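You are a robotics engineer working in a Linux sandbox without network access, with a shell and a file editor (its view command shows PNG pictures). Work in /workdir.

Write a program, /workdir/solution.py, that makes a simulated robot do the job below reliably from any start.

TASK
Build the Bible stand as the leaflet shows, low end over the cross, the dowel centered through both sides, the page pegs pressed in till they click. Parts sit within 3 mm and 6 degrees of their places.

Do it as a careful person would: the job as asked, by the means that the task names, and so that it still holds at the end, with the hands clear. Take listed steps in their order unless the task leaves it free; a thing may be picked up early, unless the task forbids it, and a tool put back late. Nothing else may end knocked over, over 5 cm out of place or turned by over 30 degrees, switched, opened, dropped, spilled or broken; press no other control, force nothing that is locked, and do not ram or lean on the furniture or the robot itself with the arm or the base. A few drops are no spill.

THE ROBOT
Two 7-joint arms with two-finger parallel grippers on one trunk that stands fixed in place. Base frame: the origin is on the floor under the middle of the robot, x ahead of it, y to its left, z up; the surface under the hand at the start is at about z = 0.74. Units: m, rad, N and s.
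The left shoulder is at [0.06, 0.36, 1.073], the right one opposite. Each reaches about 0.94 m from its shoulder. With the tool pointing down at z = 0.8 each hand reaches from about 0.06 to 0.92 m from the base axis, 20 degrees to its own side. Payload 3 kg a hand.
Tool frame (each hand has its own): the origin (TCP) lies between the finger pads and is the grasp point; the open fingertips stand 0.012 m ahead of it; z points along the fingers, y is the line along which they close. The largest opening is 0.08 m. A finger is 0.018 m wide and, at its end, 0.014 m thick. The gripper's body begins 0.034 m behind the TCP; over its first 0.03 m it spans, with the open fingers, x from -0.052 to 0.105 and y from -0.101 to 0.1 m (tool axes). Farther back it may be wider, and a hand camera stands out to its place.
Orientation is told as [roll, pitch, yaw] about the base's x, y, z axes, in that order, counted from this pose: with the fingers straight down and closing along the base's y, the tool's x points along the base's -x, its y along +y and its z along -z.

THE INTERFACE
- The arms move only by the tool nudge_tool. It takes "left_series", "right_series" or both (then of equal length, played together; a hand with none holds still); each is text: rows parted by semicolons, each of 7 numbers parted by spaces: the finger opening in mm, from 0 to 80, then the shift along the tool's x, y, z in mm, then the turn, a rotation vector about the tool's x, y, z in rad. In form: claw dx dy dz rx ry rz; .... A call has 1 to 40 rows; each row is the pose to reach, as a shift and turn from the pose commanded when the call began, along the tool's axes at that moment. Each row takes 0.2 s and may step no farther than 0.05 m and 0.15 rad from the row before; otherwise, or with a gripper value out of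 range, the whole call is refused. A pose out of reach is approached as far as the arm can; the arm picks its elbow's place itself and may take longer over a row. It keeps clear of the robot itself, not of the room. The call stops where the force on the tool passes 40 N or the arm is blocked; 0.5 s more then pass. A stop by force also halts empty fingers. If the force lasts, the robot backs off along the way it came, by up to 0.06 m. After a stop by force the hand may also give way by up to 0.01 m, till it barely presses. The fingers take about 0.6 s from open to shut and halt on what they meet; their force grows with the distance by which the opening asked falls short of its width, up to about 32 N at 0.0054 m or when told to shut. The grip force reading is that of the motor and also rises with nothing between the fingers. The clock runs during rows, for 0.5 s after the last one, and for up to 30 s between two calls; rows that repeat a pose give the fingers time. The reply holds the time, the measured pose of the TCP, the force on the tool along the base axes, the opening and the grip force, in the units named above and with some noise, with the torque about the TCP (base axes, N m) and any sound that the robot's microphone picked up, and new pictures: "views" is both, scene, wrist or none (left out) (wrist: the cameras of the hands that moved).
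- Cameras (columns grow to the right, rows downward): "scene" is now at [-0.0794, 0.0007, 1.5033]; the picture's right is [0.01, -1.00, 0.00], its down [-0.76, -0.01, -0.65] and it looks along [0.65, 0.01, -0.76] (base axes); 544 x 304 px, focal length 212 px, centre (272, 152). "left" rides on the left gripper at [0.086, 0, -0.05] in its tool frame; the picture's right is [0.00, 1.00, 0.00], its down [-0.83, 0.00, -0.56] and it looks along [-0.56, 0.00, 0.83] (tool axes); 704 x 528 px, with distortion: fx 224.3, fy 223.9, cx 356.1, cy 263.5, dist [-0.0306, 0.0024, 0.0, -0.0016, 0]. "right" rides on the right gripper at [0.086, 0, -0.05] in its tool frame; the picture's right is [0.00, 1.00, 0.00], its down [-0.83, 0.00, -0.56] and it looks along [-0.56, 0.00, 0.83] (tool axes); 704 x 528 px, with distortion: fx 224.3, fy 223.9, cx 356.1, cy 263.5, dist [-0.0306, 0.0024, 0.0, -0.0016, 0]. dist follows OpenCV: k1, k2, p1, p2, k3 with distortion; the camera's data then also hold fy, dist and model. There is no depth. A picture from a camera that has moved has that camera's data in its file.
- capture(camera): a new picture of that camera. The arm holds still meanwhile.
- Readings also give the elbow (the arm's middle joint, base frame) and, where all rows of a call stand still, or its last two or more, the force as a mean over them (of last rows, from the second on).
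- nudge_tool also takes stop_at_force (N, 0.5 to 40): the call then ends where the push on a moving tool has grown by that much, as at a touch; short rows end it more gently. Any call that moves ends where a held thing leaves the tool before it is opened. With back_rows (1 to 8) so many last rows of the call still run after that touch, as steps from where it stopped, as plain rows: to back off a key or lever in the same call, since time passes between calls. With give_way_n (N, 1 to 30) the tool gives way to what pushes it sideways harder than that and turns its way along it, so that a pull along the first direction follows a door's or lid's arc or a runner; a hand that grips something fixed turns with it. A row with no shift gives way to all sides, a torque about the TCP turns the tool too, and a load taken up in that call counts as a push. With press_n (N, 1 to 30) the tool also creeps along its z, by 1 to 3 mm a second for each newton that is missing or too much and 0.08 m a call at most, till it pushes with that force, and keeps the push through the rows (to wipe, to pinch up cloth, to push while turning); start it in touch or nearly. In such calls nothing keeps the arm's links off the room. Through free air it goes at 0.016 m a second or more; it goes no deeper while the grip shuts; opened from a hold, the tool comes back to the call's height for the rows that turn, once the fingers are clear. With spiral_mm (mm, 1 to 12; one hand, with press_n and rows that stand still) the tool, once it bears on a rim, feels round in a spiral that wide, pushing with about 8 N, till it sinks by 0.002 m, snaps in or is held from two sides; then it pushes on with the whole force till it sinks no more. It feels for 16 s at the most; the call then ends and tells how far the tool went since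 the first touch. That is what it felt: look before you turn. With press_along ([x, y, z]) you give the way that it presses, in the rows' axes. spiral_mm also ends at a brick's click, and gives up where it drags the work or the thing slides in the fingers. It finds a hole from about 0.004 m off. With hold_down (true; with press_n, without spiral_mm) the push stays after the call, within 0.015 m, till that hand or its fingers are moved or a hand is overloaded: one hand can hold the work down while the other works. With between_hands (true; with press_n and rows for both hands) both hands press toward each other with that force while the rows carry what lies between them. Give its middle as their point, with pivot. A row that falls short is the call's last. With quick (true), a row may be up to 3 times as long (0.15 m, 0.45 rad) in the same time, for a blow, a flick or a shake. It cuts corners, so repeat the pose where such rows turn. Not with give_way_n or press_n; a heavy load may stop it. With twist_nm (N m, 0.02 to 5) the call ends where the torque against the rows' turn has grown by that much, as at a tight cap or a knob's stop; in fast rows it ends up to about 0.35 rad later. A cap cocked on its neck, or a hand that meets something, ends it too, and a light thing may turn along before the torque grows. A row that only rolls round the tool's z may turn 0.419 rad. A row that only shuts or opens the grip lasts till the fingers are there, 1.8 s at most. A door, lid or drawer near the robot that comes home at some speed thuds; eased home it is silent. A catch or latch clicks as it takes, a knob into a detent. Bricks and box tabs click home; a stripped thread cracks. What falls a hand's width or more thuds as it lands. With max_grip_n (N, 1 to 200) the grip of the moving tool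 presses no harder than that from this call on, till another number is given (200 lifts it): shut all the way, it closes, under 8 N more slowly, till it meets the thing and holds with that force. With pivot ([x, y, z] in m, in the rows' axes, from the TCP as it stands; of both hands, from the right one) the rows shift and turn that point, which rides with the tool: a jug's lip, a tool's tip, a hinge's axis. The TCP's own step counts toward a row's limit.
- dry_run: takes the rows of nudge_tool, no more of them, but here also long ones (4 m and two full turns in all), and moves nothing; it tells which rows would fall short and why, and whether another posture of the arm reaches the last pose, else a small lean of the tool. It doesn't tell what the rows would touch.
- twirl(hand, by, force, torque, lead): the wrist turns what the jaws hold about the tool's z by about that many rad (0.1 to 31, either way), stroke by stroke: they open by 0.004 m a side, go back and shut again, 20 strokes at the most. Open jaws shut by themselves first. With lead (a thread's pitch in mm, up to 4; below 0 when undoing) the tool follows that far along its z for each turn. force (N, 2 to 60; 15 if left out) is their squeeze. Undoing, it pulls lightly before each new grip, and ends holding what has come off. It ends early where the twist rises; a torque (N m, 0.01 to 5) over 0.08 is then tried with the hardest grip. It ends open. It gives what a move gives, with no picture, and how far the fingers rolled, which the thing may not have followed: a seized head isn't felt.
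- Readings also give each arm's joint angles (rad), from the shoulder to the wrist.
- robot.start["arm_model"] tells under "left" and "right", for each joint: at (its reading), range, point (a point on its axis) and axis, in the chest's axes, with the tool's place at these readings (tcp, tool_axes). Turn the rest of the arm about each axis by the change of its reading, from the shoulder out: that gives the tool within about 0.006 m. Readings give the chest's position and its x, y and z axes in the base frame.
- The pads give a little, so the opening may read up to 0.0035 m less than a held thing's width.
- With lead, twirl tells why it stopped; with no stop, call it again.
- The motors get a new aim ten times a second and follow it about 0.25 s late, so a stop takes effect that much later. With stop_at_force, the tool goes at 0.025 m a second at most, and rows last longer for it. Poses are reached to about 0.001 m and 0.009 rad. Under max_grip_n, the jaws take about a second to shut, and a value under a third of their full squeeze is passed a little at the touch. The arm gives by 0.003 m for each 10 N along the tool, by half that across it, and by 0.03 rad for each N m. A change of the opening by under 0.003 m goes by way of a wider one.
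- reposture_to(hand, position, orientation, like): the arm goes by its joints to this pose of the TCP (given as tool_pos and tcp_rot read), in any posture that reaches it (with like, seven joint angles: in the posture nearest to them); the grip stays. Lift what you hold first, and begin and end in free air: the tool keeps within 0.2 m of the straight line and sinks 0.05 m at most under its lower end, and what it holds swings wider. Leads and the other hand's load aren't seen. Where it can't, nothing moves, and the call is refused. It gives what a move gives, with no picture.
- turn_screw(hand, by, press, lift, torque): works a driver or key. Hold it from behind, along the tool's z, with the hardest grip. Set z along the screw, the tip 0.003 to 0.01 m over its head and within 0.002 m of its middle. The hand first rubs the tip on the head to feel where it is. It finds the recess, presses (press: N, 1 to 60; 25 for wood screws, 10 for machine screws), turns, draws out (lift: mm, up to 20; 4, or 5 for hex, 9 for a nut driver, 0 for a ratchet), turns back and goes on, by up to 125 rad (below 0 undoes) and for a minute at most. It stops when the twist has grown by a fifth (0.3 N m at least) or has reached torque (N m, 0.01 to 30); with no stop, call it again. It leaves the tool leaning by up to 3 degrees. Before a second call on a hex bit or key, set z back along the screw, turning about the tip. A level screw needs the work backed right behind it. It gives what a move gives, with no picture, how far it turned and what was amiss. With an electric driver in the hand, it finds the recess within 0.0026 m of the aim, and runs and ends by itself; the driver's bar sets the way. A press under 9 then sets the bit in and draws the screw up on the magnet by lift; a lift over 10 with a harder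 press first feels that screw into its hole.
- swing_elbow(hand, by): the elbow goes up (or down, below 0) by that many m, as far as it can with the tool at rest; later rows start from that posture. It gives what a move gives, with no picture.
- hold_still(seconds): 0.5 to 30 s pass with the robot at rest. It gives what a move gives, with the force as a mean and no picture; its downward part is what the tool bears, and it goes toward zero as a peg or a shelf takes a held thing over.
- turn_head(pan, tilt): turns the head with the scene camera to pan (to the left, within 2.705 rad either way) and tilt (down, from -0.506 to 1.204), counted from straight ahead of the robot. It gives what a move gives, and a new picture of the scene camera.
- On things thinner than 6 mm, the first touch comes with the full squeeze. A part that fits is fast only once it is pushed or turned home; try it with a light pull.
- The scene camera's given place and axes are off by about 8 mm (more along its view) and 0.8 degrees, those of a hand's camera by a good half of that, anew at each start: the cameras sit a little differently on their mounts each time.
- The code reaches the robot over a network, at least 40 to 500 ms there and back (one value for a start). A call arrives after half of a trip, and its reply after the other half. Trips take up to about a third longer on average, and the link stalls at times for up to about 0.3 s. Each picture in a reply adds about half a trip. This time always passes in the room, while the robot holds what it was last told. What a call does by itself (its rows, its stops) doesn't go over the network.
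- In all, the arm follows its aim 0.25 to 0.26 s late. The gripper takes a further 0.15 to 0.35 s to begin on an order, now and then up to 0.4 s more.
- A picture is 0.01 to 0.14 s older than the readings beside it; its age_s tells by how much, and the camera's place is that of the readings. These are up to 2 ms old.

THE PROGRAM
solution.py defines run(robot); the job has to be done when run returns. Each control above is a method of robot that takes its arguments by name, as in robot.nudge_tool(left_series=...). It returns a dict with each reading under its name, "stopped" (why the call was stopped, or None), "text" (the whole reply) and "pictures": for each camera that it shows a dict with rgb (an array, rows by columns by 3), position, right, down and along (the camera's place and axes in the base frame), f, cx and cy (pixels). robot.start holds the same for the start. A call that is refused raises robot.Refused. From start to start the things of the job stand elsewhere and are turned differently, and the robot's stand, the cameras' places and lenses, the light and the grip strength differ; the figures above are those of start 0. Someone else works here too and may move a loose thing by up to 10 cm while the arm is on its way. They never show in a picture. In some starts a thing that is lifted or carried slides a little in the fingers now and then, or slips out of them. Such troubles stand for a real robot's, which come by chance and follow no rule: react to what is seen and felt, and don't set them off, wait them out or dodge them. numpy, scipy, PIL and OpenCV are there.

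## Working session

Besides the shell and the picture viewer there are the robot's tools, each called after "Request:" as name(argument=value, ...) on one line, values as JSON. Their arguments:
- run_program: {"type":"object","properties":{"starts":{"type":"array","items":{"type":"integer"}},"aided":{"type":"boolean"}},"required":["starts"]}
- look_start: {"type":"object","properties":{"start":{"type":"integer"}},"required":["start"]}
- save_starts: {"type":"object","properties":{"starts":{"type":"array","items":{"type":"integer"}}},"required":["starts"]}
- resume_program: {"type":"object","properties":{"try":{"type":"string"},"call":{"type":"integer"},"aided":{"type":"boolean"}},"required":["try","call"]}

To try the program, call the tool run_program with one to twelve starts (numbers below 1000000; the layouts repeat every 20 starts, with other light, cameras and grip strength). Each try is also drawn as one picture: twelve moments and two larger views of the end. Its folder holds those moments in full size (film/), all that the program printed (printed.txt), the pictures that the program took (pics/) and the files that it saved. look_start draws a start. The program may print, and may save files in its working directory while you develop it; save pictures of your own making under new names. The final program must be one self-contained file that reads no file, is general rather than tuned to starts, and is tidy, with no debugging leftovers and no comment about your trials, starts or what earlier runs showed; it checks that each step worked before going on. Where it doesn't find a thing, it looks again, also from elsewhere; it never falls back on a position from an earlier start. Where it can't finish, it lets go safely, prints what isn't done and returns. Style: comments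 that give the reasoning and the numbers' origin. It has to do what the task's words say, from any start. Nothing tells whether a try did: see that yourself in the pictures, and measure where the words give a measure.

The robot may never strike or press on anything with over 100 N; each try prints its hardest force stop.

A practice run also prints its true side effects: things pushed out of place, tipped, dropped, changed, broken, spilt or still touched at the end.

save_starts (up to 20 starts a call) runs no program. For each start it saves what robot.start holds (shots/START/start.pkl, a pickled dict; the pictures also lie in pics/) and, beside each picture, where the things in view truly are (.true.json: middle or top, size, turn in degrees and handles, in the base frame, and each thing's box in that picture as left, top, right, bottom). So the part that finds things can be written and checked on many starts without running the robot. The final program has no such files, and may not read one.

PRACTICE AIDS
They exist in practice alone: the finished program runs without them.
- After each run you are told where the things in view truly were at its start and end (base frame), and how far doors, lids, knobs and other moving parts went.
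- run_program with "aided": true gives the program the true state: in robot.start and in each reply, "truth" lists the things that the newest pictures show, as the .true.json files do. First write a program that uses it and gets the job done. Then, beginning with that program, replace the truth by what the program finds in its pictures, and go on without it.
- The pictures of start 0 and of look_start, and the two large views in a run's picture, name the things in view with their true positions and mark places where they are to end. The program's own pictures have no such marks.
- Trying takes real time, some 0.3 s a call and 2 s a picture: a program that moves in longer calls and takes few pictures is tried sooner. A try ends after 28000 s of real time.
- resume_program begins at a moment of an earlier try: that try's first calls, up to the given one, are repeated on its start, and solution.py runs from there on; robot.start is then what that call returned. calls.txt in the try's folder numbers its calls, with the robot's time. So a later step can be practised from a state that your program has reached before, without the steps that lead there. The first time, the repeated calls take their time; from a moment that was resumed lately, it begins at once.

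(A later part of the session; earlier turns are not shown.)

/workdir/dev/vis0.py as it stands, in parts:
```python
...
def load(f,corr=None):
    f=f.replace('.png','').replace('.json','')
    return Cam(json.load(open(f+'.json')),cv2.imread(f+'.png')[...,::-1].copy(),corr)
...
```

View /workdir/start0/pics/000_scene.png

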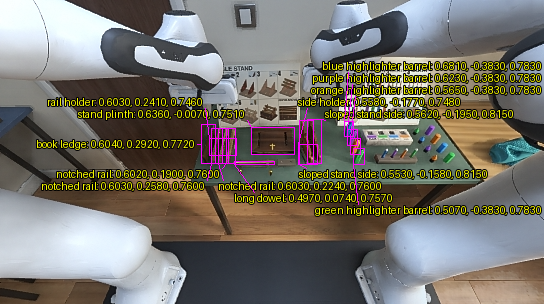

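```bash
cd /workdir && ls runs && cat dev/dv.py dev/sv.py && ls runs/012_start0 2>/dev/null | head -20; sed -n 1,200p runs/012_start1/printed.txt | cut -c1-220 | head -120
```

```text
002_start1
003_start0
004_start0
005_start0
006_start0
007_start0
008_start0
009_start0
010_start0
011_start0
011_start2
011_start8
012_start1
012_start10
012_start11
012_start12
012_start2
012_start3
012_start4
012_start5
012_start6
012_start7
012_start8
012_start9
import sys,glob,pickle,json
sys.path.insert(0,'/workdir/dev')
from vis0 import save,mont,rectify
for f in sorted(glob.glob('/workdir/src/[a-y]_*.py')): exec(compile(open(f).read(),f,'exec'))
np.set_printoptions(suppress=True,linewidth=200,precision=2)
M0={'left':twist(np.array([3.4,-4.3,-5.9,-0.6,-1.3,7.3])*1e-3),'right':twist(np.array([0.6,-1.1,-6.7,-9.2,0.6,0.0])*1e-3)}
def toolT(st,h): return pose(st[h+'_tool_pos'],Rotation.from_euler('xyz',st[h+'_tcp_rot']).as_matrix())@DOWN
def givenT(d):
    u,_,vt=np.linalg.svd(np.array([d['right'],d['down'],d['along']]).T); return pose(d['position'],u@vt)
def oldsnaps(run,mode='given'):
    out=[]
    for f in sorted(glob.glob(run+'/snap_*.pkl')):
        r=pickle.load(open(f,'rb')); (h,d),=r['pictures'].items(); st=r['state']
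        bl=np.concatenate([placed(np.delete(hand_blocks(st[k+'_gripper_width']*1000),[3,4] if k==h else [],0),toolT(st,k)) for k in ('left','right')])
        v=View(d,givenT(d),np.eye(4),bl); v.st=st; v.hand=h; v.off=v.nominal[:3,3]-(toolT(st,h)@LENS)[:3,3]; v.tag=f[-20:]
        out.append(v)
    for v in out:
        v.nominal=shift(*-np.mean([u.off for u in out if u.hand==v.hand],0))@v.nominal; v.eye=v.nominal@M0[v.hand]
    return out
def draw(fit,sc=3,pad=25,only=None):
    ims={}; k=0; box={}
    for s in fit.sights:
        n=len(s.uv); v=s.view
        if id(v) not in ims: ims[id(v)]=cv2.resize((255*(np.clip(v.image,0,255)/255)**.75).astype(np.uint8),None,fx=sc,fy=sc,interpolation=cv2.INTER_CUBIC); box[id(v)]=[]
        im=ims[id(v)]; box[id(v)]+=list(s.uv)
        for uv,w in zip(s.uv,fit.weight[k:k+n] if hasattr(fit,'weight') else np.zeros(n)):
            cv2.circle(im,tuple(np.rint(((uv+.5)*sc-.5)*16).astype(int)),20,(0,255,0) if w>.4 else (255,0,255),-1,cv2.LINE_AA,4)
        k+=n
    out=[]
    for i,im in ims.items():
        if not box[i]: continue
        b=np.array(box[i]); lo=np.maximum(b.min(0)-pad,0).astype(int)*sc; hi=(b.max(0)+pad).astype(int)*sc
        out.append(im[lo[1]:hi[1],lo[0]:hi[0]][::-1,::-1])
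    return out
def label_offsets(f,shape=None,bysign=False,minw=3):
    rows={}; k=0
    for s in f.sights:
        n=len(s.uv)
        if shape is None or s.shape is shape:
            M=inv(s.eye(f.x))@s.place(f.x); uv=s.view.pixels(apply(M,s.point))
            J=np.array([((s.view.pixels(apply(M,s.point+1e-4*e))-uv)*s.normal).sum(1)*10 for e in np.eye(3)]).T
            q=f.quality[k:k+n]*np.exp(-.5*(f.place[k:k+n]/1.5)**2); i=q.argmax(1); r=np.arange(n)
            for l,j,m,w,p in zip(s.label,J,f.place[k:k+n][r,i],q[r,i],s.point):
                rows.setdefault(str(l)+(('+' if p[1]>0 else '-') if bysign else ''),[]).append((j,m,w,p))
        k+=n
    for l,v in rows.items():
        J=np.array([a[0] for a in v]); m=np.array([a[1] for a in v]); w0=w=np.array([a[2] for a in v])
        if w.sum()<minw: continue
        for _ in range(5):
            H=(J.T*w)@J+np.eye(3)*1.0; d=np.linalg.solve(H,J.T@(w*m)); w=w0*np.exp(-.5*((m-J@d)/.7)**2)
        print('  %-12s n=%4d w=%.2f at'%(l,len(v),w0.mean()),np.mean([a[3] for a in v],0)*1e3,'off',d,'sd',np.sqrt(np.diag(np.linalg.inv(H))))
def loadv(f,mount=None):
    d=pickle.load(open(f,'rb')); rgb=cv2.imdecode(d['png'],1)
    v=View(dict(rgb=rgb,f=d['focal'][0],fy=d['focal'][1],cx=d['centre'][0]+.5,cy=d['centre'][1]+.5,dist=d['dist']),d['nominal'],inv(d['nominal'])@d['eye'] if mount is None else mount[d['hand']],d['blockers'])
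    v.d=d; v.hand=d['hand']; v.n=int(f[-7:-4]); return v
def rundir(r): return r if '/' in str(r) else glob.glob('/workdir/runs/%03d_*'%int(r))[0]
def views(run,ids=None,mount=None):
    run=rundir(run)
    return [loadv(f,mount) for f in (sorted(glob.glob(run+'/v_*.pkl')) if ids is None else [run+'/v_%03d.pkl'%i for i in ids])]
SH={s.name:s for s in (PLINTH,SIDE,RAIL,LEDGE,DOWEL,PEG)}
def vparts(v):
    out=[]
    for n,T,m,h in v.d['parts']:
        p=Part(SH[n],T,{s.name:s for s in SEATS}.get(m)); p.held=h; out.append(p)
    return out
def bright(rgb,g=.7): return (255*(rgb/255.)**g).astype(np.uint8)
def overlay(v,parts=None,sc=2):
    im=cv2.resize(bright(v.rgb),None,fx=sc,fy=sc,interpolation=cv2.INTER_CUBIC); parts=vparts(v) if parts is None else parts
    for p in parts:
        s=Sight(v,p.shape,lambda x:p.pose,np.concatenate([np.zeros((0,6,4))]+[q.blocks() for q in parts if q is not p])); s.measure(np.zeros(1),2)
        for uv in s.uv: cv2.circle(im,tuple(np.rint(((uv+.5)*sc-.5)*16).astype(int)),12,(0,255,255),-1,cv2.LINE_AA,4)
    return im[::-1,::-1]
def rect(v,T,xr,yr,s=12,grid=5,g=.5):
    xs=np.arange(xr[0]*s,xr[1]*s)/s; ys=np.arange(yr[1]*s,yr[0]*s,-1)/s
    P=apply(T,np.stack(np.broadcast_arrays(xs[None,:],ys[:,None],0),-1)*MM)
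    im=bright(cv2.remap(v.rgb,v.project(P).astype(np.float32),None,cv2.INTER_CUBIC),g); ov=im.copy()
    for x in range(int(np.ceil(xr[0]/grid))*grid,int(xr[1]),grid):
        X_=int((x-xr[0])*s); cv2.line(ov,(X_,0),(X_,im.shape[0]),(0,255,255),1); [cv2.putText(k,str(x),(X_+2,12),0,0.4,(255,0,0),1) for k in (im,ov)]
    for y in range(int(np.ceil(yr[0]/grid))*grid,int(yr[1]),grid):
        Y_=int((yr[1]-y)*s); cv2.line(ov,(0,Y_),(im.shape[1],Y_),(0,255,255),1); [cv2.putText(k,str(y),(2,Y_-2),0,0.4,(255,0,0),1) for k in (im,ov)]
    return cv2.addWeighted(im,.75,ov,.25,0)
def crop(v,x0,y0,x1,y1,sc,ov=False):
    im=overlay(v,sc=sc) if ov else cv2.resize(bright(v.rgb,.6)[::-1,::-1],None,fx=sc,fy=sc,interpolation=cv2.INTER_CUBIC)
    return im[int(y0*sc):int(y1*sc),int(x0*sc):int(x1*sc)]

def vworld(v):
    w=World(); w.parts=vparts(v); w.plinth=([p for p in w.parts if p.shape is PLINTH]+[None])[0]; return w
def survey(run):
    """first 14 views with the refined mounts, and the parts as first found"""
    run=rundir(run); d=pickle.load(open(sorted(glob.glob(run+'/state_*.pkl'))[0],'rb'))
    V=views(run,range(1,15),{h:a['mount'] for h,a in d['arms'].items()})
    w=World(); w.parts=[Part(SH[n],T) for n,T,s,h in d['parts']]; w.plinth=[p for p in w.parts if p.shape is PLINTH][0]
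    return V,w
RUNS=['/workdir/runs/011_start0']+['/workdir/runs/012_start%d'%i for i in range(1,13)]
def label_image(v,parts,step=2):
    uv=np.stack(np.meshgrid(np.arange(0,704,step),np.arange(0,528,step)),-1); rays=v.rays(uv)@v.eye[:3,:3].T; e=v.eye[:3,3]
    depth=np.full(len(rays),9.); lab=np.full(len(rays),-1)
    for i,p in enumerate(parts):
        B=p.blocks(); start=(B[...,:3]@e+B[...,3]+.0012)[...,None]; rate=B[...,:3]@rays.T; cut=-start/np.where(abs(rate)<1e-12,1e-12,rate)
        en=np.where(rate<0,cut,0).max(1); le=np.where(rate>=0,cut,9).min(1); d=np.where(en<le,en,9).min(0)
        lab[d<depth]=i; depth=np.minimum(d,depth)
    z=e[2]+depth*rays[:,2]
    return lab.reshape(uv.shape[:2]),z.reshape(uv.shape[:2])
def rawsurvey(run):
    run=rundir(run); f='/tmp/cal_%s.pkl'%run.split('/')[-1]; V,w=survey(run)
    try: M=pickle.load(open(f,'rb'))
    except Exception:
        M={h:calibrate([v for v in V if v.hand==h]) for h in ('left','right')}; pickle.dump(M,open(f,'wb'))
    for v in V: v.ref=v.eye; v.eye=v.nominal@M[v.hand]
    return V,w
def perr(part,w):
    from scipy.spatial import cKDTree
    shape=part.shape; P=apply(part.pose,shape.points); c=[p for p in w.parts if p.shape is shape]
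    if len(shape.rings):
        A=lambda T:apply(T,[[0,0,shape.points[:,2].min()],[0,0,shape.points[:,2].max()]])
        return 1e3*min(np.linalg.norm(A(part.pose)-a,axis=1).max() for p in c for a in ([A(p.pose),A(p.pose)[::-1]] if shape is DOWEL else [A(p.pose)]))
    return 1e3*min(np.linalg.norm(P-apply(p.pose@F,shape.points),axis=1).max() for p in c for F in ([np.eye(4),turn(Z,np.pi)] if shape in (RAIL,LEDGE) else [np.eye(4)]))
# sv.py run id,id,... [cols] [scale] [o]
from dv import *
a=sys.argv; V=views(a[1],[int(i) for i in a[2].split(',')]); cols=int(a[3]) if len(a)>3 else 3; sc=float(a[4]) if len(a)>4 else 1
mont([overlay(v,sc=sc) for v in V],cols,'/workdir/dev/a.png') if len(a)>5 else mont([bright(v.rgb)[::-1,::-1] for v in V],cols,'/workdir/dev/a.png',sc)
calibrate [  4.59  -5.4  -12.65  -0.92  -1.89   7.41] 5.1s
calibrate [ 2.94  3.84  5.27 -3.17 -3.13 -4.19] 5.3s
  locate #32 plinth+0 vmany sup 0.73 n 6829 x [-0.69 -0.03  0.  ] [-0.    0.   -0.04] at [580.31  -0.03 761.2 ] [-0.    0.    0.96]
  locate #32 side+0 vmany sup 0.56 n 3957 x [-0.46  0.23  0.  ] [ 0.   -0.    0.27] at [ 544.54 -139.77  758.1 ] [ 0.   -0.    3.27]
  locate #32 side+0 vmany sup 0.58 n 3219 x [-0.22  0.4   0.  ] [-0.   -0.    0.26] at [ 546.78 -177.6   758.1 ] [-0.   -0.    3.26]
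  locate #32 rail+0 vmany sup 0.64 n 2245 x [-0.08 -0.26 -0.  ] [ 0.   -0.   -0.51] at [512.92 194.74 774.8 ] [ 0.   -0.   -3.51]
  locate #32 rail+0 vmany sup 0.65 n 1757 x [-0.08 -0.25 -0.  ] [ 0.   -0.   -0.37] at [514.92 228.75 774.8 ] [ 0.   -0.   -3.37]
  locate #32 rail+0 vmany sup 0.66 n 1597 x [-0.2  -0.19 -0.  ] [ 0.   -0.   -0.41] at [516.8  262.81 774.8 ] [ 0.   -0.   -3.41]
  locate #32 ledge+0 vmany sup 0.51 n 1910 x [-0.01 -0.37  0.  ] [ 0.    0.   -0.52] at [518.99 296.63 798.8 ] [ 0.    0.   -3.52]
  locate #32 dowel+0 vmany sup 0.60 n 1454 x [-0.15 -0.25  0.  ] [0.   0.   0.12] at [394.85  69.75 756.5 ] [-90.    -0.     4.12]
  locate #32 peg+0 vmany sup 0.67 n 318 x [ 0.13  0.32 -0.  ] [-0. -0. -0.] at [ 524.13 -235.68  750.  ] [-0. -0. -0.]
  locate #32 peg+0 vmany sup 0.71 n 576 x [-0.58  0.42  0.  ] [-0.  0. -0.] at [ 415.42 -235.58  750.  ] [-0.  0. -0.]
== right side  (call 32, t=53) wall 104 cpu 15 {'nudge_tool': '18 33s real 53s robot', 'capture': '14 23s real 0s robot'}
  choose 0.0s right [ 552.62 -139.29  824.1 ] ypr [  3.28 -31.     0.  ] open 15 room 2.0
  locate #34 side+0 v[15] sup 0.75/0.73 n 205 x [-0.17 -0.43  0.  ] [ 0.01 -0.03  0.04] at [ 544.46 -140.19  758.1 ] [ 0.01 -0.03  3.32]
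  locate #36 side+0 v[15, 16] sup 0.60/0.60 n 441 x [0.08 0.24 0.17] [-0.01 -0.11 -0.12] at [ 544.54 -139.95  758.27] [-0.   -0.14  3.2 ]
    settle #36 calls=0 miss [ 0.69  0.26 -0.32] [-3.05  4.58  1.69]
    slide #37 asked [ 19.96   0.89 -33.91] went [ 19.6   1.  -33.9] stop False F [0.08 0.2  0.35] w 15.0
    settle #37 calls=0 miss [-0.36  0.11  0.01] [-2.04 -4.42  1.67]
    fingers #38 0 w 9.0 F [ 0.14 -0.18  0.09]
  locate #44 plinth+0 v[17, 18] sup 0.67/0.67 n 857 x [ 0.1  -0.77  0.  ] [-0.   -0.   -0.23] at [580.28  -0.54 761.2 ] [-0.    0.    0.75]
  locate #44 side+0 v[17, 18] sup 0.59/0.60 n 429 x [ 0.1  -0.28 -0.16] [-0.19 -0.   -0.07] at [581.61 -63.72 800.83] [-0.12  0.42  1.44]
    settle #48 calls=4 miss [ 0.07 -0.01  0.55] [-1.82 -2.6  -1.99]
      #49 t=98.0 stopped in row 13 (right hand): touch
    slide #49 asked [ -0.    -0.   -20.05] went [  0.1   0.3 -15.4] stop True F [ 0.1 -0.7  0.7] w 9.0
  locate #51 plinth+0 v[19, 20] sup 0.70/0.70 n 731 x [-0.11  0.07 -0.  ] [-0.    0.    0.07] at [580.17  -0.47 761.2 ] [-0.    0.    0.82]
  locate #51 side+0 v[19, 20] sup 0.59/0.60 n 402 x [ 0.24 -0.16 -0.16] [-0.04  0.1   0.04] at [580.87 -65.37 761.87] [ 0.08 -0.05  0.89]
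  NOTE #51 look in seat frame [-0.23  0.1   0.67] [ 0.08 -0.05  0.07] F [ 0.1 -0.7  0.7]
    fingers #52 24 w 23.8 F [-0.07  0.17 -0.09]
  locate #54 plinth+0 v[21] sup 0.65/0.65 n 444 x [ 0.06 -0.48 -0.  ] [ 0.    0.   -0.17] at [580.24  -0.95 761.2 ] [-0.    0.    0.65]
  locate #54 side+0 v[21] sup 0.55 n 347 x [0.25 0.01 0.5 ] [-0.01  0.22 -0.06] at [581.22 -65.94 761.7 ] [-0.01  0.22  0.59]
  NOTE #54 free in seat frame [0.25 0.01 0.5 ] [-0.01  0.22 -0.06] F 
== left side  (call 54, t=103) wall 161 cpu 18 {'nudge_tool': '33 77s real 103s robot', 'capture': '21 34s real 0s robot'}
  choose 0.0s right [ 554.9 -177.2  824.1] ypr [  3.28 -31.     0.  ] open 18 room 31.7
  locate #57 side+0 v[22] sup 0.71/0.73 n 211 x [1.52 0.   0.03] [0.01 0.02 0.12] at [ 548.44 -177.66  758.13] [0.01 0.02 3.4 ]
  locate #59 side+0 v[22, 23] sup 0.67/0.67 n 437 x [-1.83 -0.22  0.15] [ 0.02 -0.08  0.01] at [ 546.61 -177.88  758.29] [ 0.02 -0.07  3.41]
    settle #60 calls=1 miss [-0.11 -0.03  0.14] [ 2.6  -0.77  0.32]
    slide #61 asked [ 20.72   1.27 -34.41] went [ 21.1   1.7 -35.8] stop False F [0.03 0.28 0.04] w 17.6
    settle #63 calls=2 miss [ 0.48  0.23 -0.49] [ 2.6  -0.77  0.32]
    fingers #64 0 w 8.8 F [ 0.06  0.19 -0.01]
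  locate #70 plinth+1 v[24, 25] sup 0.55/0.55 n 1023 x [0.26 0.68 0.  ] [-0.   -0.    0.18] at [580.49  -0.27 761.2 ] [-0.    0.    0.83]
  locate #70 side+0 v[24, 25] sup 0.64/0.62 n 410 x [-0.02  0.04 -0.09] [-0.01 -0.13  0.02] at [580.06  62.27 803.27] [ 0.12 -0.09  0.68]
    settle #73 calls=3 miss [-0.07 -0.43  0.27] [-0.37 -1.49  3.31]
      #74 t=139.5 stopped in row 12 (right hand): touch
    slide #74 asked [ -0.    -0.   -19.77] went [ -0.3   0.1 -14.7] stop True F [-0.2  0.8  0. ] w 8.8
  locate #76 plinth+1 v[26, 27] sup 0.60/0.60 n 659 x [-0.03  0.11 -0.  ] [-0.    0.    0.01] at [580.46  -0.16 761.2 ] [-0.    0.    0.84]
  locate #76 side+0 v[26, 27] sup 0.58/0.59 n 337 x [ 0.13 -0.32  0.31] [-0.27 -0.23  0.01] at [579.47  64.36 761.91] [ 0.4  -0.31  0.83]
  NOTE #76 look in seat frame [-0.04 -0.47  0.71] [ 0.4  -0.31 -0.01] F [-0.2  0.8  0. ]
    fingers #77 24 w 24.0 F [-0.14  0.05  0.09]
  locate #79 plinth+1 v[28] sup 0.56/0.57 n 444 x [-0.42 -0.23 -0.  ] [-0.    0.    0.06] at [580.05  -0.39 761.2 ] [-0.   0.   0.9]
  locate #79 side+0 v[28] sup 0.63 n 278 x [ 0.21 -0.07  0.95] [ 0.    0.09 -0.18] at [579.24  64.54 762.15] [0.   0.09 0.73]
  NOTE #79 free in seat frame [ 0.21 -0.07  0.95] [ 0.    0.09 -0.18] F 
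== dowel  (call 79, t=144) wall 223 cpu 20 {'nudge_tool': '51 124s real 144s robot', 'capture': '28 46s real 0s robot'}
  choose 0.0s right [400.45  -8.02 760.5 ] ypr [94.1 -0.   0. ] open 22 room 9.0
  locate #82 dowel+0 v[29] sup 0.77/0.77 n 136 x [ 0.75 -0.02 -0.05] [0.   0.   0.02] at [395.62  69.76 756.45] [-90.     0.     4.12]
  locate #84 dowel+0 v[29, 30] sup 0.80/0.80 n 270 x [-0.03  0.21 -0.04] [ 0.01  0.   -0.01] at [395.59  69.97 756.41] [-89.99   0.     4.11]
    settle #87 calls=3 miss [ 0.12 -0.26 -0.1 ] [ 3.   -4.85  0.5 ]
    slide #88 asked [ -0.12   0.27 -29.9 ] went [ -0.2   0.1 -30.2] stop False F [ 0.2   0.01 -0.01] w 21.7
    settle #88 calls=0 miss [-0.08 -0.17 -0.3 ] [ 4.   -4.86 -1.49]
    fingers #89 0 w 8.3 F [-0.04  0.21  0.14]
  locate #95 plinth+2 v[31, 32] sup 0.64/0.64 n 992 x [0.13 0.47 0.  ] [-0.   -0.   -0.02] at [580.18   0.09 761.2 ] [-0.    0.    0.88]
  locate #95 dowel+0 v[31, 32] sup 0.81/0.81 n 183 x [ 0.5  -0.06  0.63] [0.   0.09 0.04] at [ 620.15 -169.33  793.28] [-90.07   0.19   1.1 ]
  NOTE #95 look in seat frame [   0.4     1.42 -170.04] [-0.07 -0.06  0.19] F [ 0.25  0.01 -0.77]
    settle #96 calls=1 miss [-0.13 -0.72  0.49] [-3.37 -0.63  1.18]
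    slide #97 asked [-0.18  9.71  0.  ] went [-0.6 10.5 -0.1] stop False F [ 0.09  0.13 -0.18] w 8.3
    slide #98 asked [-0.91 86.71 -0.28] went [-1.5 87.9 -0.1] stop False F [ 0.13  0.12 -0.02] w 8.3
  locate #100 plinth+2 v[33, 34] sup 0.65/0.65 n 971 x [-0.12  0.16  0.  ] [-0.  -0.   0.1] at [580.06   0.25 761.2 ] [-0.    0.    0.98]
  locate #100 dowel+0 v[33, 34] sup 0.82/0.83 n 128 x [-0.66 -0.41 -0.56] [0.03 0.21 0.04] at [617.54 -62.48 795.3 ] [-90.15   0.16   1.02]
  NOTE #100 look in seat frame [ -0.33  -0.6  -63.35] [-0.15  0.03  0.16] F [ 0.13  0.12 -0.02]
    fingers #101 22 w 21.7 F [ 0.26 -0.2  -0.05]
    settle #104 calls=2 miss [-0.17 -0.11 -0.19] [ 4.71  3.97 -1.18]
    fingers #105 0 w 9.4 F [-0.15 -0.17  0.15]
    slide #106 asked [-0.3  27.35  0.04] went [-0.6 26.5  0.7] stop False F [0.1  0.12 0.09] w 9.4
  locate #109 plinth+2 v[35, 36] sup 0.60/0.60 n 1881 x [-0.63 -0.24  0.  ] [-0.   -0.   -0.08] at [579.43  -0.   761.2 ] [-0.   0.   0.9]
  locate #109 dowel+0 v[35, 36] sup 0.83/0.84 n 157 x [0.41 0.1  0.3 ] [-0.04 -0.21 -0.07] at [617.16 -36.2  795.19] [-89.8   -0.27   1.  ]
  NOTE #109 look in seat frame [  0.38  -0.49 -36.73] [ 0.2  -0.12 -0.27] F [0.1  0.12 0.09]
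    settle #111 calls=2 miss [0.13 0.28 0.01] [ 3.54 -3.93 -3.27]
    slide #112 asked [-0.13  8.72  0.  ] went [0. 8. 0.] stop False F [-0.54 -0.6   1.02] w 9.4
  locate #115 plinth+2 v[37, 38] sup 0.59/0.59 n 1875 x [ 0.17 -0.19  0.  ] [-0.    0.    0.15] at [579.6   -0.19 761.2 ] [-0.    0.    1.04]
  locate #115 dowel+0 v[37, 38] sup 0.84/0.84 n 145 x [-0.07 -0.09 -0.14] [0.07 0.17 0.13] at [617.11 -22.7  794.47] [-89.93  -0.27   0.94]
  NOTE #115 look in seat frame [  0.17   0.23 -23.22] [ 0.07  0.16 -0.27] F [-0.54 -0.6   1.02]
    fingers #116 22 w 22.1 F [ 0.04  0.07 -0.02]
    fingers #118 0 w 0.0 F [-0.27 -0.08  0.04]
    settle #119 calls=1 miss [ 0.28 -0.24  0.53] [-1.1   0.64  2.35]
    slide #120 asked [-0.79 26.96 -0.53] went [-1.2 27.5  0.1] stop False F [0.28 0.16 0.26] w 0.0
  locate #121 plinth+2 v[39] sup 0.67/0.67 n 883 x [0.52 0.14 0.  ] [-0.   -0.   -0.03] at [580.12  -0.04 761.2 ] [-0.    0.    1.01]
  locate #121 dowel+0 v[39] sup 0.83 n 90 x [ 0.04 -0.08  0.23] [ 0.06  0.03 -0.  ] at [616.53   0.73 794.78] [-89.94   0.     1.07]
  NOTE #121 push in seat frame [-0.57 -0.08  0.09] [0.06 0.01 0.  ] F 
== low rail  (call 122, t=222) wall 341 cpu 24 {'nudge_tool': '83 214s real 222s robot', 'capture': '39 70s real 0s robot'}
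  choose 0.0s left [504.8  195.36 773.8 ] ypr [-3.46  0.    0.  ] open 19 room 5.4
  locate #125 rail+0 v[40] sup 0.89/0.89 n 120 x [0.16 0.04 0.03] [0.01 0.   0.11] at [512.95 194.92 774.83] [ 0.01  0.   -3.35]
  locate #127 rail+0 v[40, 41] sup 0.86/0.86 n 240 x [-0.06  0.11  0.01] [0.01 0.02 0.02] at [512.88 195.03 774.84] [ 0.02  0.02 -3.33]
    settle #127 calls=0 miss [ 0.19  0.02 -0.64] [0.39 1.68 2.88]
    slide #128 asked [ -0.2   -0.01 -29.36] went [  0.7   1.5 -29.1] stop False F [ 0.18 -0.25 -0.32] w 18.9
    settle #130 calls=2 miss [0.   0.41 0.26] [0.39 1.68 2.88]
    fingers #131 0 w 8.5 F [ 0.1  -0.05 -0.03]
  locate #137 plinth+3 v[42, 43] sup 0.55/0.55 n 1678 x [-0.47 -0.7   0.  ] [-0.  -0.  -0.4] at [579.66  -0.75 761.2 ] [-0.    0.    0.61]
  locate #137 rail+0 v[42, 43] sup 0.77/0.78 n 277 x [-0.68 -0.63  0.63] [-0.07  0.23  0.42] at [564.95  -4.43 888.67] [  0.36   0.25 -88.82]
    settle #140 calls=3 miss [-0.09 -0.12 -0.31] [1.77 2.31 3.13]
    slide #141 asked [ -0.    -0.   -13.69] went [ -0.5   0.1 -13.3] stop False F [ 0.19 -0.11 -0.07] w 8.5
    settle #143 calls=2 miss [0.31 0.18 0.19] [1.77 2.31 3.13]
      #144 t=266.7 stopped in row 18 (left hand): touch
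    slide #144 asked [ -0.    -0.   -27.49] went [  0.   -1.1 -23. ] stop True F [-0.9 -0.6  0.6] w 8.5
  locate #146 plinth+3 v[44, 45] sup 0.61/0.61 n 1345 x [0.63 0.25 0.  ] [ 0.   -0.    0.29] at [580.3  -0.5 761.2] [-0.   0.   0.9]
  locate #146 rail+0 v[44, 45] sup 0.76/0.76 n 186 x [-0.13  0.12 -0.14] [ 0.03 -0.05 -0.31] at [562.75  -2.06 829.64] [ -0.14   0.08 -88.97]
  NOTE #146 look in seat frame [ 1.15 -0.07  0.64] [-0.14  0.08 -0.05] F [-0.9 -0.6  0.6]
    fingers #147 19 w 18.6 F [-0.19  0.23  0.04]
  locate #149 plinth+3 v[46] sup 0.66/0.66 n 784 x [0.52 0.75 0.  ] [-0.   -0.    0.03] at [580.8    0.26 761.2 ] [-0.    0.    0.93]
  locate #149 rail+0 v[46] sup 0.74 n 167 x [0.52 0.28 0.37] [-0.05  0.29  0.06] at [563.7   -0.63 829.37] [ -0.05   0.29 -88.84]
  NOTE #149 free in seat frame [0.52 0.28 0.37] [-0.05  0.29  0.06] F 
== middle rail  (call 149, t=273) wall 424 cpu 28 {'nudge_tool': '103 279s real 273s robot', 'capture': '46 84s real 0s robot'}
  choose 0.0s left [506.76 229.24 773.8 ] ypr [-3.37  0.    0.  ] open 19 room 5.6
  locate #152 rail+0 v[47] sup 0.94/0.94 n 120 x [ 0.07 -0.11 -0.01] [ 0.01  0.01 -0.01] at [514.82 228.66 774.79] [ 0.01  0.01 -3.39]
  locate #154 rail+0 v[47, 48] sup 0.90/0.90 n 240 x [-0.17  0.01  0.06] [0.01 0.01 0.04] at [514.65 228.67 774.86] [ 0.02  0.02 -3.35]
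    settle #154 calls=0 miss [ 0.33  0.48 -0.76] [ 3.27  3.67 -1.4 ]
    slide #155 asked [ -0.34  -0.47 -29.24] went [  0.1  -2.3 -28.6] stop False F [ 0.   -0.07  0.23] w 18.6
    settle #156 calls=1 miss [-0.36 -0.23  0.34] [ 3.27  3.67 -1.4 ]
    fingers #157 0 w 8.6 F [ 0.02 -0.08  0.15]
  locate #163 plinth+4 v[49, 50] sup 0.59/0.59 n 1896 x [-0.69 -0.71  0.  ] [0. 0. 0.] at [580.12  -0.46 761.2 ] [-0.    0.    0.93]
  locate #163 rail+0 v[49, 50] sup 0.70/0.70 n 270 x [-0.66 -0.46  0.07] [-0.13  0.43 -0.06] at [603.63   0.09 914.91] [  0.53   0.5  -88.74]
```

```bash
cd /workdir && for d in runs/011_* runs/012_*; do echo "#### $d"; grep -E "TROUBLE|CHANGED|heard|Traceback|FAILED|left the tool|fall short|falls short" $d/printed.txt | cut -c1-260; done; ls runs/012_start1 | grep -v '^v_' 
```

```text
#### runs/011_start0
      #50 t=99.0 heard: thud | stopped in row 9 (right hand): the held thing left the tool; the commanded pose is now the measured one
TROUBLE the side slipped out of the fingers
  locate #54 side+0 v[18] FAILED ['0.18', '0.22']
TROUBLE the side is not where it was
Traceback (most recent call last):
#### runs/011_start2
Traceback (most recent call last):
#### runs/011_start8
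Traceback (most recent call last):
#### runs/012_start1
      #269 t=484.3 heard: snap | stopped in row 10 (right hand): touch
TROUBLE the right arm did not get where it should: out of reach
CHANGED {'name': 'page peg', 'centre': [0.523, -0.041, 0.838], 'size': [0.012, 0.012, 0.035], 'yaw': 67.0, 'tilt': 0, 'foot_top_z': [0.82, 0.855]}
TROUBLE the right arm did not get where it should: out of reach
CHANGED {'name': 'page peg', 'centre': [0.523, -0.042, 0.838], 'size': [0.012, 0.012, 0.035], 'yaw': 65.0, 'tilt': 2, 'foot_top_z': [0.82, 0.856]}
CHANGED {'name': 'page peg', 'centre': [0.586, -0.039, 0.768], 'size': [0.012, 0.012, 0.035], 'yaw': 92.0, 'tilt': 90, 'foot_top_z': [0.76, 0.777]}
#### runs/012_start10
  locate #142 plinth+2 v[39, 40] FAILED ['0.42', '0.42']
TROUBLE the plinth is not where it was
Traceback (most recent call last):
#### runs/012_start11
  locate #131 plinth+2 v[41, 42] FAILED ['0.44', '0.44']
TROUBLE the plinth is not where it was
Traceback (most recent call last):
#### runs/012_start12
TROUBLE there is no room for the hand
TROUBLE there is no room for the hand
TROUBLE there is no room for the hand
TROUBLE there is no room for the hand
TROUBLE there is no room for the hand
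TROUBLE there is no room for the hand
TROUBLE the right arm did not get where it should: out of reach
Traceback (most recent call last):
#### runs/012_start2
TROUBLE the dowel does not go into its hole
Traceback (most recent call last):
#### runs/012_start3
TROUBLE there is no room for the hand
TROUBLE there is no room for the hand
TROUBLE there is no room for the hand
TROUBLE there is no room for the hand
TROUBLE there is no room for the hand
TROUBLE there is no room for the hand
      #281 t=538.3 heard: snap | stopped in row 11 (right hand): touch
TROUBLE the right arm did not get where it should: out of reach
  locate #327 peg+0 v[101, 102] FAILED ['0.37', '0.43']
TROUBLE the peg is not where it was
Traceback (most recent call last):
#### runs/012_start4
      #286 t=555.6 heard: snap | stopped in row 12 (right hand): touch
      #315 t=613.7 heard: snap | stopped in row 12 (left hand): touch
#### runs/012_start5
  locate #76 side+0 v[26, 27] FAILED ['0.35', '0.34']
TROUBLE the side is not where it was
Traceback (most recent call last):
#### runs/012_start6
TROUBLE there is no room for the hand
TROUBLE there is no room for the hand
TROUBLE there is no room for the hand
TROUBLE there is no room for the hand
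TROUBLE there is no room for the hand
TROUBLE there is no room for the hand
      #289 t=506.6 heard: snap | stopped in row 11 (right hand): touch
      #313 t=552.1 heard: snap | stopped in row 13 (left hand): touch
#### runs/012_start7
      #270 t=506.9 heard: snap | stopped in row 11 (right hand): touch
      #297 t=560.0 heard: snap | stopped in row 12 (left hand): touch
TROUBLE the left arm did not get where it should: out of reach
#### runs/012_start8
TROUBLE there is no room for the hand
TROUBLE there is no room for the hand
TROUBLE there is no room for the hand
TROUBLE there is no room for the hand
TROUBLE there is no room for the hand
TROUBLE there is no room for the hand
TROUBLE the ledge slipped out of the fingers
CHANGED {'name': 'book ledge', 'centre': [0.541, 0.204, 0.767], 'size': [0.2, 0.012, 0.054], 'yaw': -1.0, 'tilt': 60, 'foot_top_z': [0.746, 0.787]}
  locate #292 peg+0 v[90] FAILED ['0.31']
TROUBLE the peg is not where it was
CHANGED {'name': 'notched rail', 'centre': [0.513, 0.23, 0.755], 'size': [0.2, 0.009, 0.03], 'yaw': 176.0, 'tilt': 5, 'foot_top_z': [0.74, 0.771]}
CHANGED {'name': 'book ledge', 'centre': [0.541, 0.204, 0.767], 'size': [0.2, 0.012, 0.054], 'yaw': -1.0, 'tilt': 60, 'foot_top_z': [0.746, 0.787]}
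CHANGED {'name': 'page peg', 'centre': [0.502, -0.087, 0.779], 'size': [0.012, 0.012, 0.035], 'yaw': 150.0, 'tilt': 0, 'foot_top_z': [0.762, 0.797]}
  locate #338 peg+0 v[103] FAILED ['0.34']
TROUBLE the peg is not where it was
CHANGED {'name': 'notched rail', 'centre': [0.513, 0.23, 0.755], 'size': [0.2, 0.009, 0.03], 'yaw': 176.0, 'tilt': 5, 'foot_top_z': [0.74, 0.771]}
CHANGED {'name': 'book ledge', 'centre': [0.541, 0.204, 0.767], 'size': [0.2, 0.012, 0.054], 'yaw': -1.0, 'tilt': 60, 'foot_top_z': [0.746, 0.787]}
CHANGED {'name': 'page peg', 'centre': [0.36, -0.07, 0.746], 'size': [0.012, 0.012, 0.035], 'yaw': 76.0, 'tilt': 90, 'foot_top_z': [0.739, 0.754]}
CHANGED {'name': 'page peg', 'centre': [0.457, -0.08, 0.746], 'size': [0.012, 0.012, 0.035], 'yaw': 82.0, 'tilt': 90, 'foot_top_z': [0.739, 0.753]}
#### runs/012_start9
TROUBLE the right arm did not get where it should: out of reach
Traceback (most recent call last):
calls.txt
film
film.png
pics
printed.txt
solution.py
state_0032.pkl
state_0054.pkl
state_0079.pkl
state_0122.pkl
state_0149.pkl
state_0179.pkl
state_0215.pkl
state_0245.pkl
state_0292.pkl
state_0335.pkl
```

```bash
cd /workdir/dev && cat > t21.py <<'E'
import pickle,glob,numpy as np,collections
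for d in sorted(glob.glob('/workdir/runs/01[12]_*')):
    seen=collections.defaultdict(list)
    for f in sorted(glob.glob(d+'/v_*.pkl')):
        v=pickle.load(open(f,'rb'))
        for t in v['truth']:
            if 'centre' in t and t['name'] not in ('notched rail','sloped stand side','page peg','book ledge','long dowel'):
                c=np.array(t['centre'])
                if not any(np.linalg.norm(c-o)<.003 for o,_ in seen[t['name']]): seen[t['name']].append((c,f[-7:-4]))
    print(d[-11:],{k:[(list(c),n) for c,n in v] for k,v in seen.items() if len(v)>1}, len(seen))
print(list(seen))
E
python3 t21.py | sed 's/np.float64//g'; sed -n 1,12p ../runs/012_start1/calls.txt | cut -c1-200
```

```text
/011_start0 {} 12
/011_start2 {} 12
/011_start8 {} 12
/012_start1 {'rail holder': [([(0.516), (0.246), (0.746)], '001'), ([(0.517), (0.249), (0.746)], '056')]} 15
012_start10 {'stand plinth': [([(0.633), (-0.007), (0.751)], '001'), ([(0.634), (-0.004), (0.751)], '039')]} 12
012_start11 {'stand plinth': [([(0.62), (-0.106), (0.751)], '001'), ([(0.62), (-0.101), (0.751)], '041')]} 12
012_start12 {} 11
/012_start2 {'stand plinth': [([(0.505), (-0.033), (0.751)], '001'), ([(0.505), (-0.03), (0.751)], '039')]} 12
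/012_start3 {} 12
/012_start4 {'rail holder': [([(0.496), (0.308), (0.746)], '001'), ([(0.496), (0.314), (0.746)], '058')]} 13
/012_start5 {} 12
/012_start6 {} 11
/012_start7 {'rail holder': [([(0.521), (0.153), (0.746)], '001'), ([(0.521), (0.157), (0.746)], '056')]} 11
/012_start8 {} 12
/012_start9 {} 11
['stand plinth', 'rail holder', 'green highlighter barrel', 'blue ink cartridge', 'orange highlighter barrel', 'purple ink cartridge', 'purple highlighter barrel', 'bible stand leaflet', 'dowel rest', 'side holder', 'blue highlighter barrel']
1 2.2 s nudge_tool
2 4.9 s nudge_tool
3 6.9 s nudge_tool
4 7.1 s capture
5 10.8 s nudge_tool
6 11.0 s capture
7 13.5 s nudge_tool
8 13.7 s capture
9 17.6 s nudge_tool
10 17.7 s capture
11 20.1 s nudge_tool
12 20.2 s capture
```

```bash
cd /workdir && for s in 1 4 7 5 9; do echo "## $s"; awk '/== top rail/{f=1} f{print; n++} n>9{exit}' runs/012_start$s/printed.txt | cut -c1-200; done; echo; grep -A14 "== left side" runs/012_start5/printed.txt | cut -c1-200
```

```text
## 1
== top rail  (call 179, t=325) wall 510 cpu 32 {'nudge_tool': '126 350s real 325s robot', 'capture': '53 96s real 0s robot'}
  choose 0.1s left [508.68 263.27 773.8 ] ypr [-3.38  0.   10.  ] open 15 room -0.9
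  locate #182 rail+0 v[54] sup 0.62/0.62 n 120 x [ 0.29 -0.02  0.05] [-0.   -0.01  0.02] at [516.96 262.77 774.85] [-0.   -0.01 -3.36]
  locate #184 rail+0 v[54, 55] sup 0.60/0.60 n 240 x [-0.15  0.25 -0.03] [-0.02  0.01  0.09] at [516.81 263.02 774.82] [-0.02  0.   -3.26]
    settle #187 calls=3 miss [0.07 0.52 0.43] [ 0.21  2.08 -0.56]
    slide #188 asked [  0.22   4.68 -29.98] went [  0.3   4.9 -29.8] stop False F [-0.19  0.1   0.07] w 15.7
    settle #188 calls=0 miss [0.08 0.22 0.18] [ 0.21  2.08 -0.56]
    fingers #189 0 w 8.4 F [-0.02 -1.24  2.27]
  locate #195 plinth+5 v[56, 57] sup 0.64/0.64 n 2174 x [-1.17 -0.45  0.  ] [-0.    0.    0.05] at [579.87  -0.4  761.2 ] [-0.    0.    0.94]
  locate #195 rail+0 v[56, 57] sup 0.76/0.76 n 251 x [-0.11 -0.34  0.32] [ 0.05 -0.07 -0.1 ] at [638.8    1.09 936.19] [  0.35  -0.01 -89.  ]
## 4
== top rail  (call 203, t=389) wall 581 cpu 30 {'nudge_tool': '150 419s real 389s robot', 'capture': '53 111s real 0s robot'}
  choose 0.1s left [488.23 325.82 773.8 ] ypr [ 0.76  0.   10.  ] open 15 room -0.8
  locate #206 rail+0 v[54] sup 0.62/0.62 n 120 x [-0.43 -0.25  0.06] [-0.01 -0.   -0.  ] at [495.79 325.68 774.86] [-0.01 -0.    0.76]
  locate #208 rail+0 v[54, 55] sup 0.66/0.66 n 240 x [-0.03  0.14  0.04] [-0.02  0.   -0.01] at [495.77 325.82 774.9 ] [-0.02  0.    0.74]
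    settle #210 calls=2 miss [-0.43 -0.22  0.35] [ 1.17 -1.69  3.73]
    slide #211 asked [  0.37   5.42 -29.9 ] went [ -0.2   5.5 -30.3] stop False F [ 0.18 -0.1  -0.08] w 15.3
    settle #213 calls=2 miss [ 0.03  0.48 -0.4 ] [ 1.17 -1.69  3.73]
    fingers #214 0 w 8.1 F [0.06 0.01 0.25]
  locate #220 plinth+5 v[56, 57] sup 0.62/0.62 n 2061 x [-0.21 -0.55  0.  ] [ 0.   -0.    0.02] at [589.31  78.91 761.2 ] [-0.   -0.    3.22]
  locate #220 rail+0 v[56, 57] sup 0.83/0.83 n 267 x [-0.03  0.41  0.15] [-0.08  0.38  0.06] at [646.13  80.64 935.3 ] [ -0.04   0.34 -86.98]
## 7
== top rail  (call 189, t=351) wall 551 cpu 32 {'nudge_tool': '136 376s real 351s robot', 'capture': '53 102s real 0s robot'}
  choose 0.1s left [513.76 170.18 773.8 ] ypr [-5.42  0.   10.  ] open 15 room -0.8
  locate #192 rail+0 v[54] sup 0.75/0.75 n 113 x [ 0.43  0.32 -0.05] [-0.    0.01 -0.02] at [522.15 169.75 774.75] [-0.    0.01 -5.44]
  locate #194 rail+0 v[54, 55] sup 0.76/0.76 n 246 x [ 0.05 -0.19 -0.19] [-0.01  0.03  0.02] at [522.2  169.56 774.57] [-0.02  0.04 -5.42]
    settle #196 calls=2 miss [-0.16  0.56 -0.52] [-3.79  1.47 -0.4 ]
    slide #197 asked [  0.63   4.61 -29.03] went [  1.2   3.9 -28.9] stop False F [ 0.16 -0.02  0.24] w 15.3
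    settle #200 calls=3 miss [-0.53  0.29  0.23] [-3.79  1.47 -0.4 ]
    fingers #201 0 w 8.4 F [-0.2  -1.04  2.28]
  locate #207 plinth+5 v[56, 57] sup 0.62/0.62 n 1983 x [-0.33 -0.13  0.  ] [-0.   -0.    0.06] at [563.21 -92.33 761.2 ] [-0.   -0.   -2.76]
  locate #207 rail+0 v[56, 57] sup 0.79/0.78 n 252 x [-0.08 -0.48  0.55] [ 0.03  0.23 -0.05] at [621.12 -95.86 936.1 ] [ -0.03   0.15 -92.65]
## 5
## 9

== left side  (call 55, t=104) wall 175 cpu 18 {'nudge_tool': '34 77s real 104s robot', 'capture': '21 39s real 0s robot'}
  choose 0.0s right [ 466.5  -293.58  824.1 ] ypr [-27.39 -31.     0.  ] open 18 room 30.0
  locate #58 side+0 v[22] sup 0.73/0.72 n 227 x [-0.4   0.07 -0.03] [-0.01 -0.04  0.18] at [ 459.   -289.83  758.07] [  0.01  -0.04 -27.21]
  locate #60 side+0 v[22, 23] sup 0.71/0.70 n 463 x [ 0.06 -0.15  0.15] [-0.04 -0.1   0.05] at [ 459.06 -289.98  758.21] [  0.02  -0.15 -27.17]
    settle #61 calls=1 miss [ 0.5  -0.16  0.04] [ 2.71  4.67 -1.18]
    slide #62 asked [ 17.91  -9.27 -34.27] went [ 17.3  -8.8 -35.5] stop False F [-0.14 -0.31  0.01] w 17.8
    settle #64 calls=2 miss [ 0.19 -0.33 -0.03] [ 2.71  4.67 -1.18]
    fingers #65 0 w 8.8 F [ 0.2   0.23 -0.1 ]
  locate #71 plinth+1 v[24, 25] sup 0.64/0.64 n 1013 x [-0.02  0.33  0.  ] [-0.   -0.   -0.25] at [471.1  -61.62 761.2 ] [  0.     0.   -10.22]
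  locate #71 side+0 v[24, 25] sup 0.72/0.72 n 408 x [-0.35 -0.34  0.25] [-0.1   0.43 -0.1 ] at [484.11   4.87 800.74] [  0.24   0.28 -10.06]
    settle #73 calls=2 miss [-0.12 -0.04  0.23] [-4.93  2.89 -0.24]
      #74 t=138.6 stopped in row 3 (right hand): touch
    slide #74 asked [ -0.    -0.   -19.73] went [0.  0.2 0. ] stop True F [-0.1 -1.2 -0.2] w 8.4
  locate #76 plinth+1 v[26, 27] sup 0.62/0.62 n 711 x [ 0.07 -0.04  0.  ] [-0.   -0.   -0.02] at [471.16 -61.67 761.2 ] [  0.     0.   -10.24]
  locate #76 side+0 v[26, 27] FAILED ['0.35', '0.34']
```

```bash
cd /workdir/dev && python3 sv.py /workdir/runs/012_start4 54,55,56,57,58,59 3 0.9
```

```text
(no output)
```

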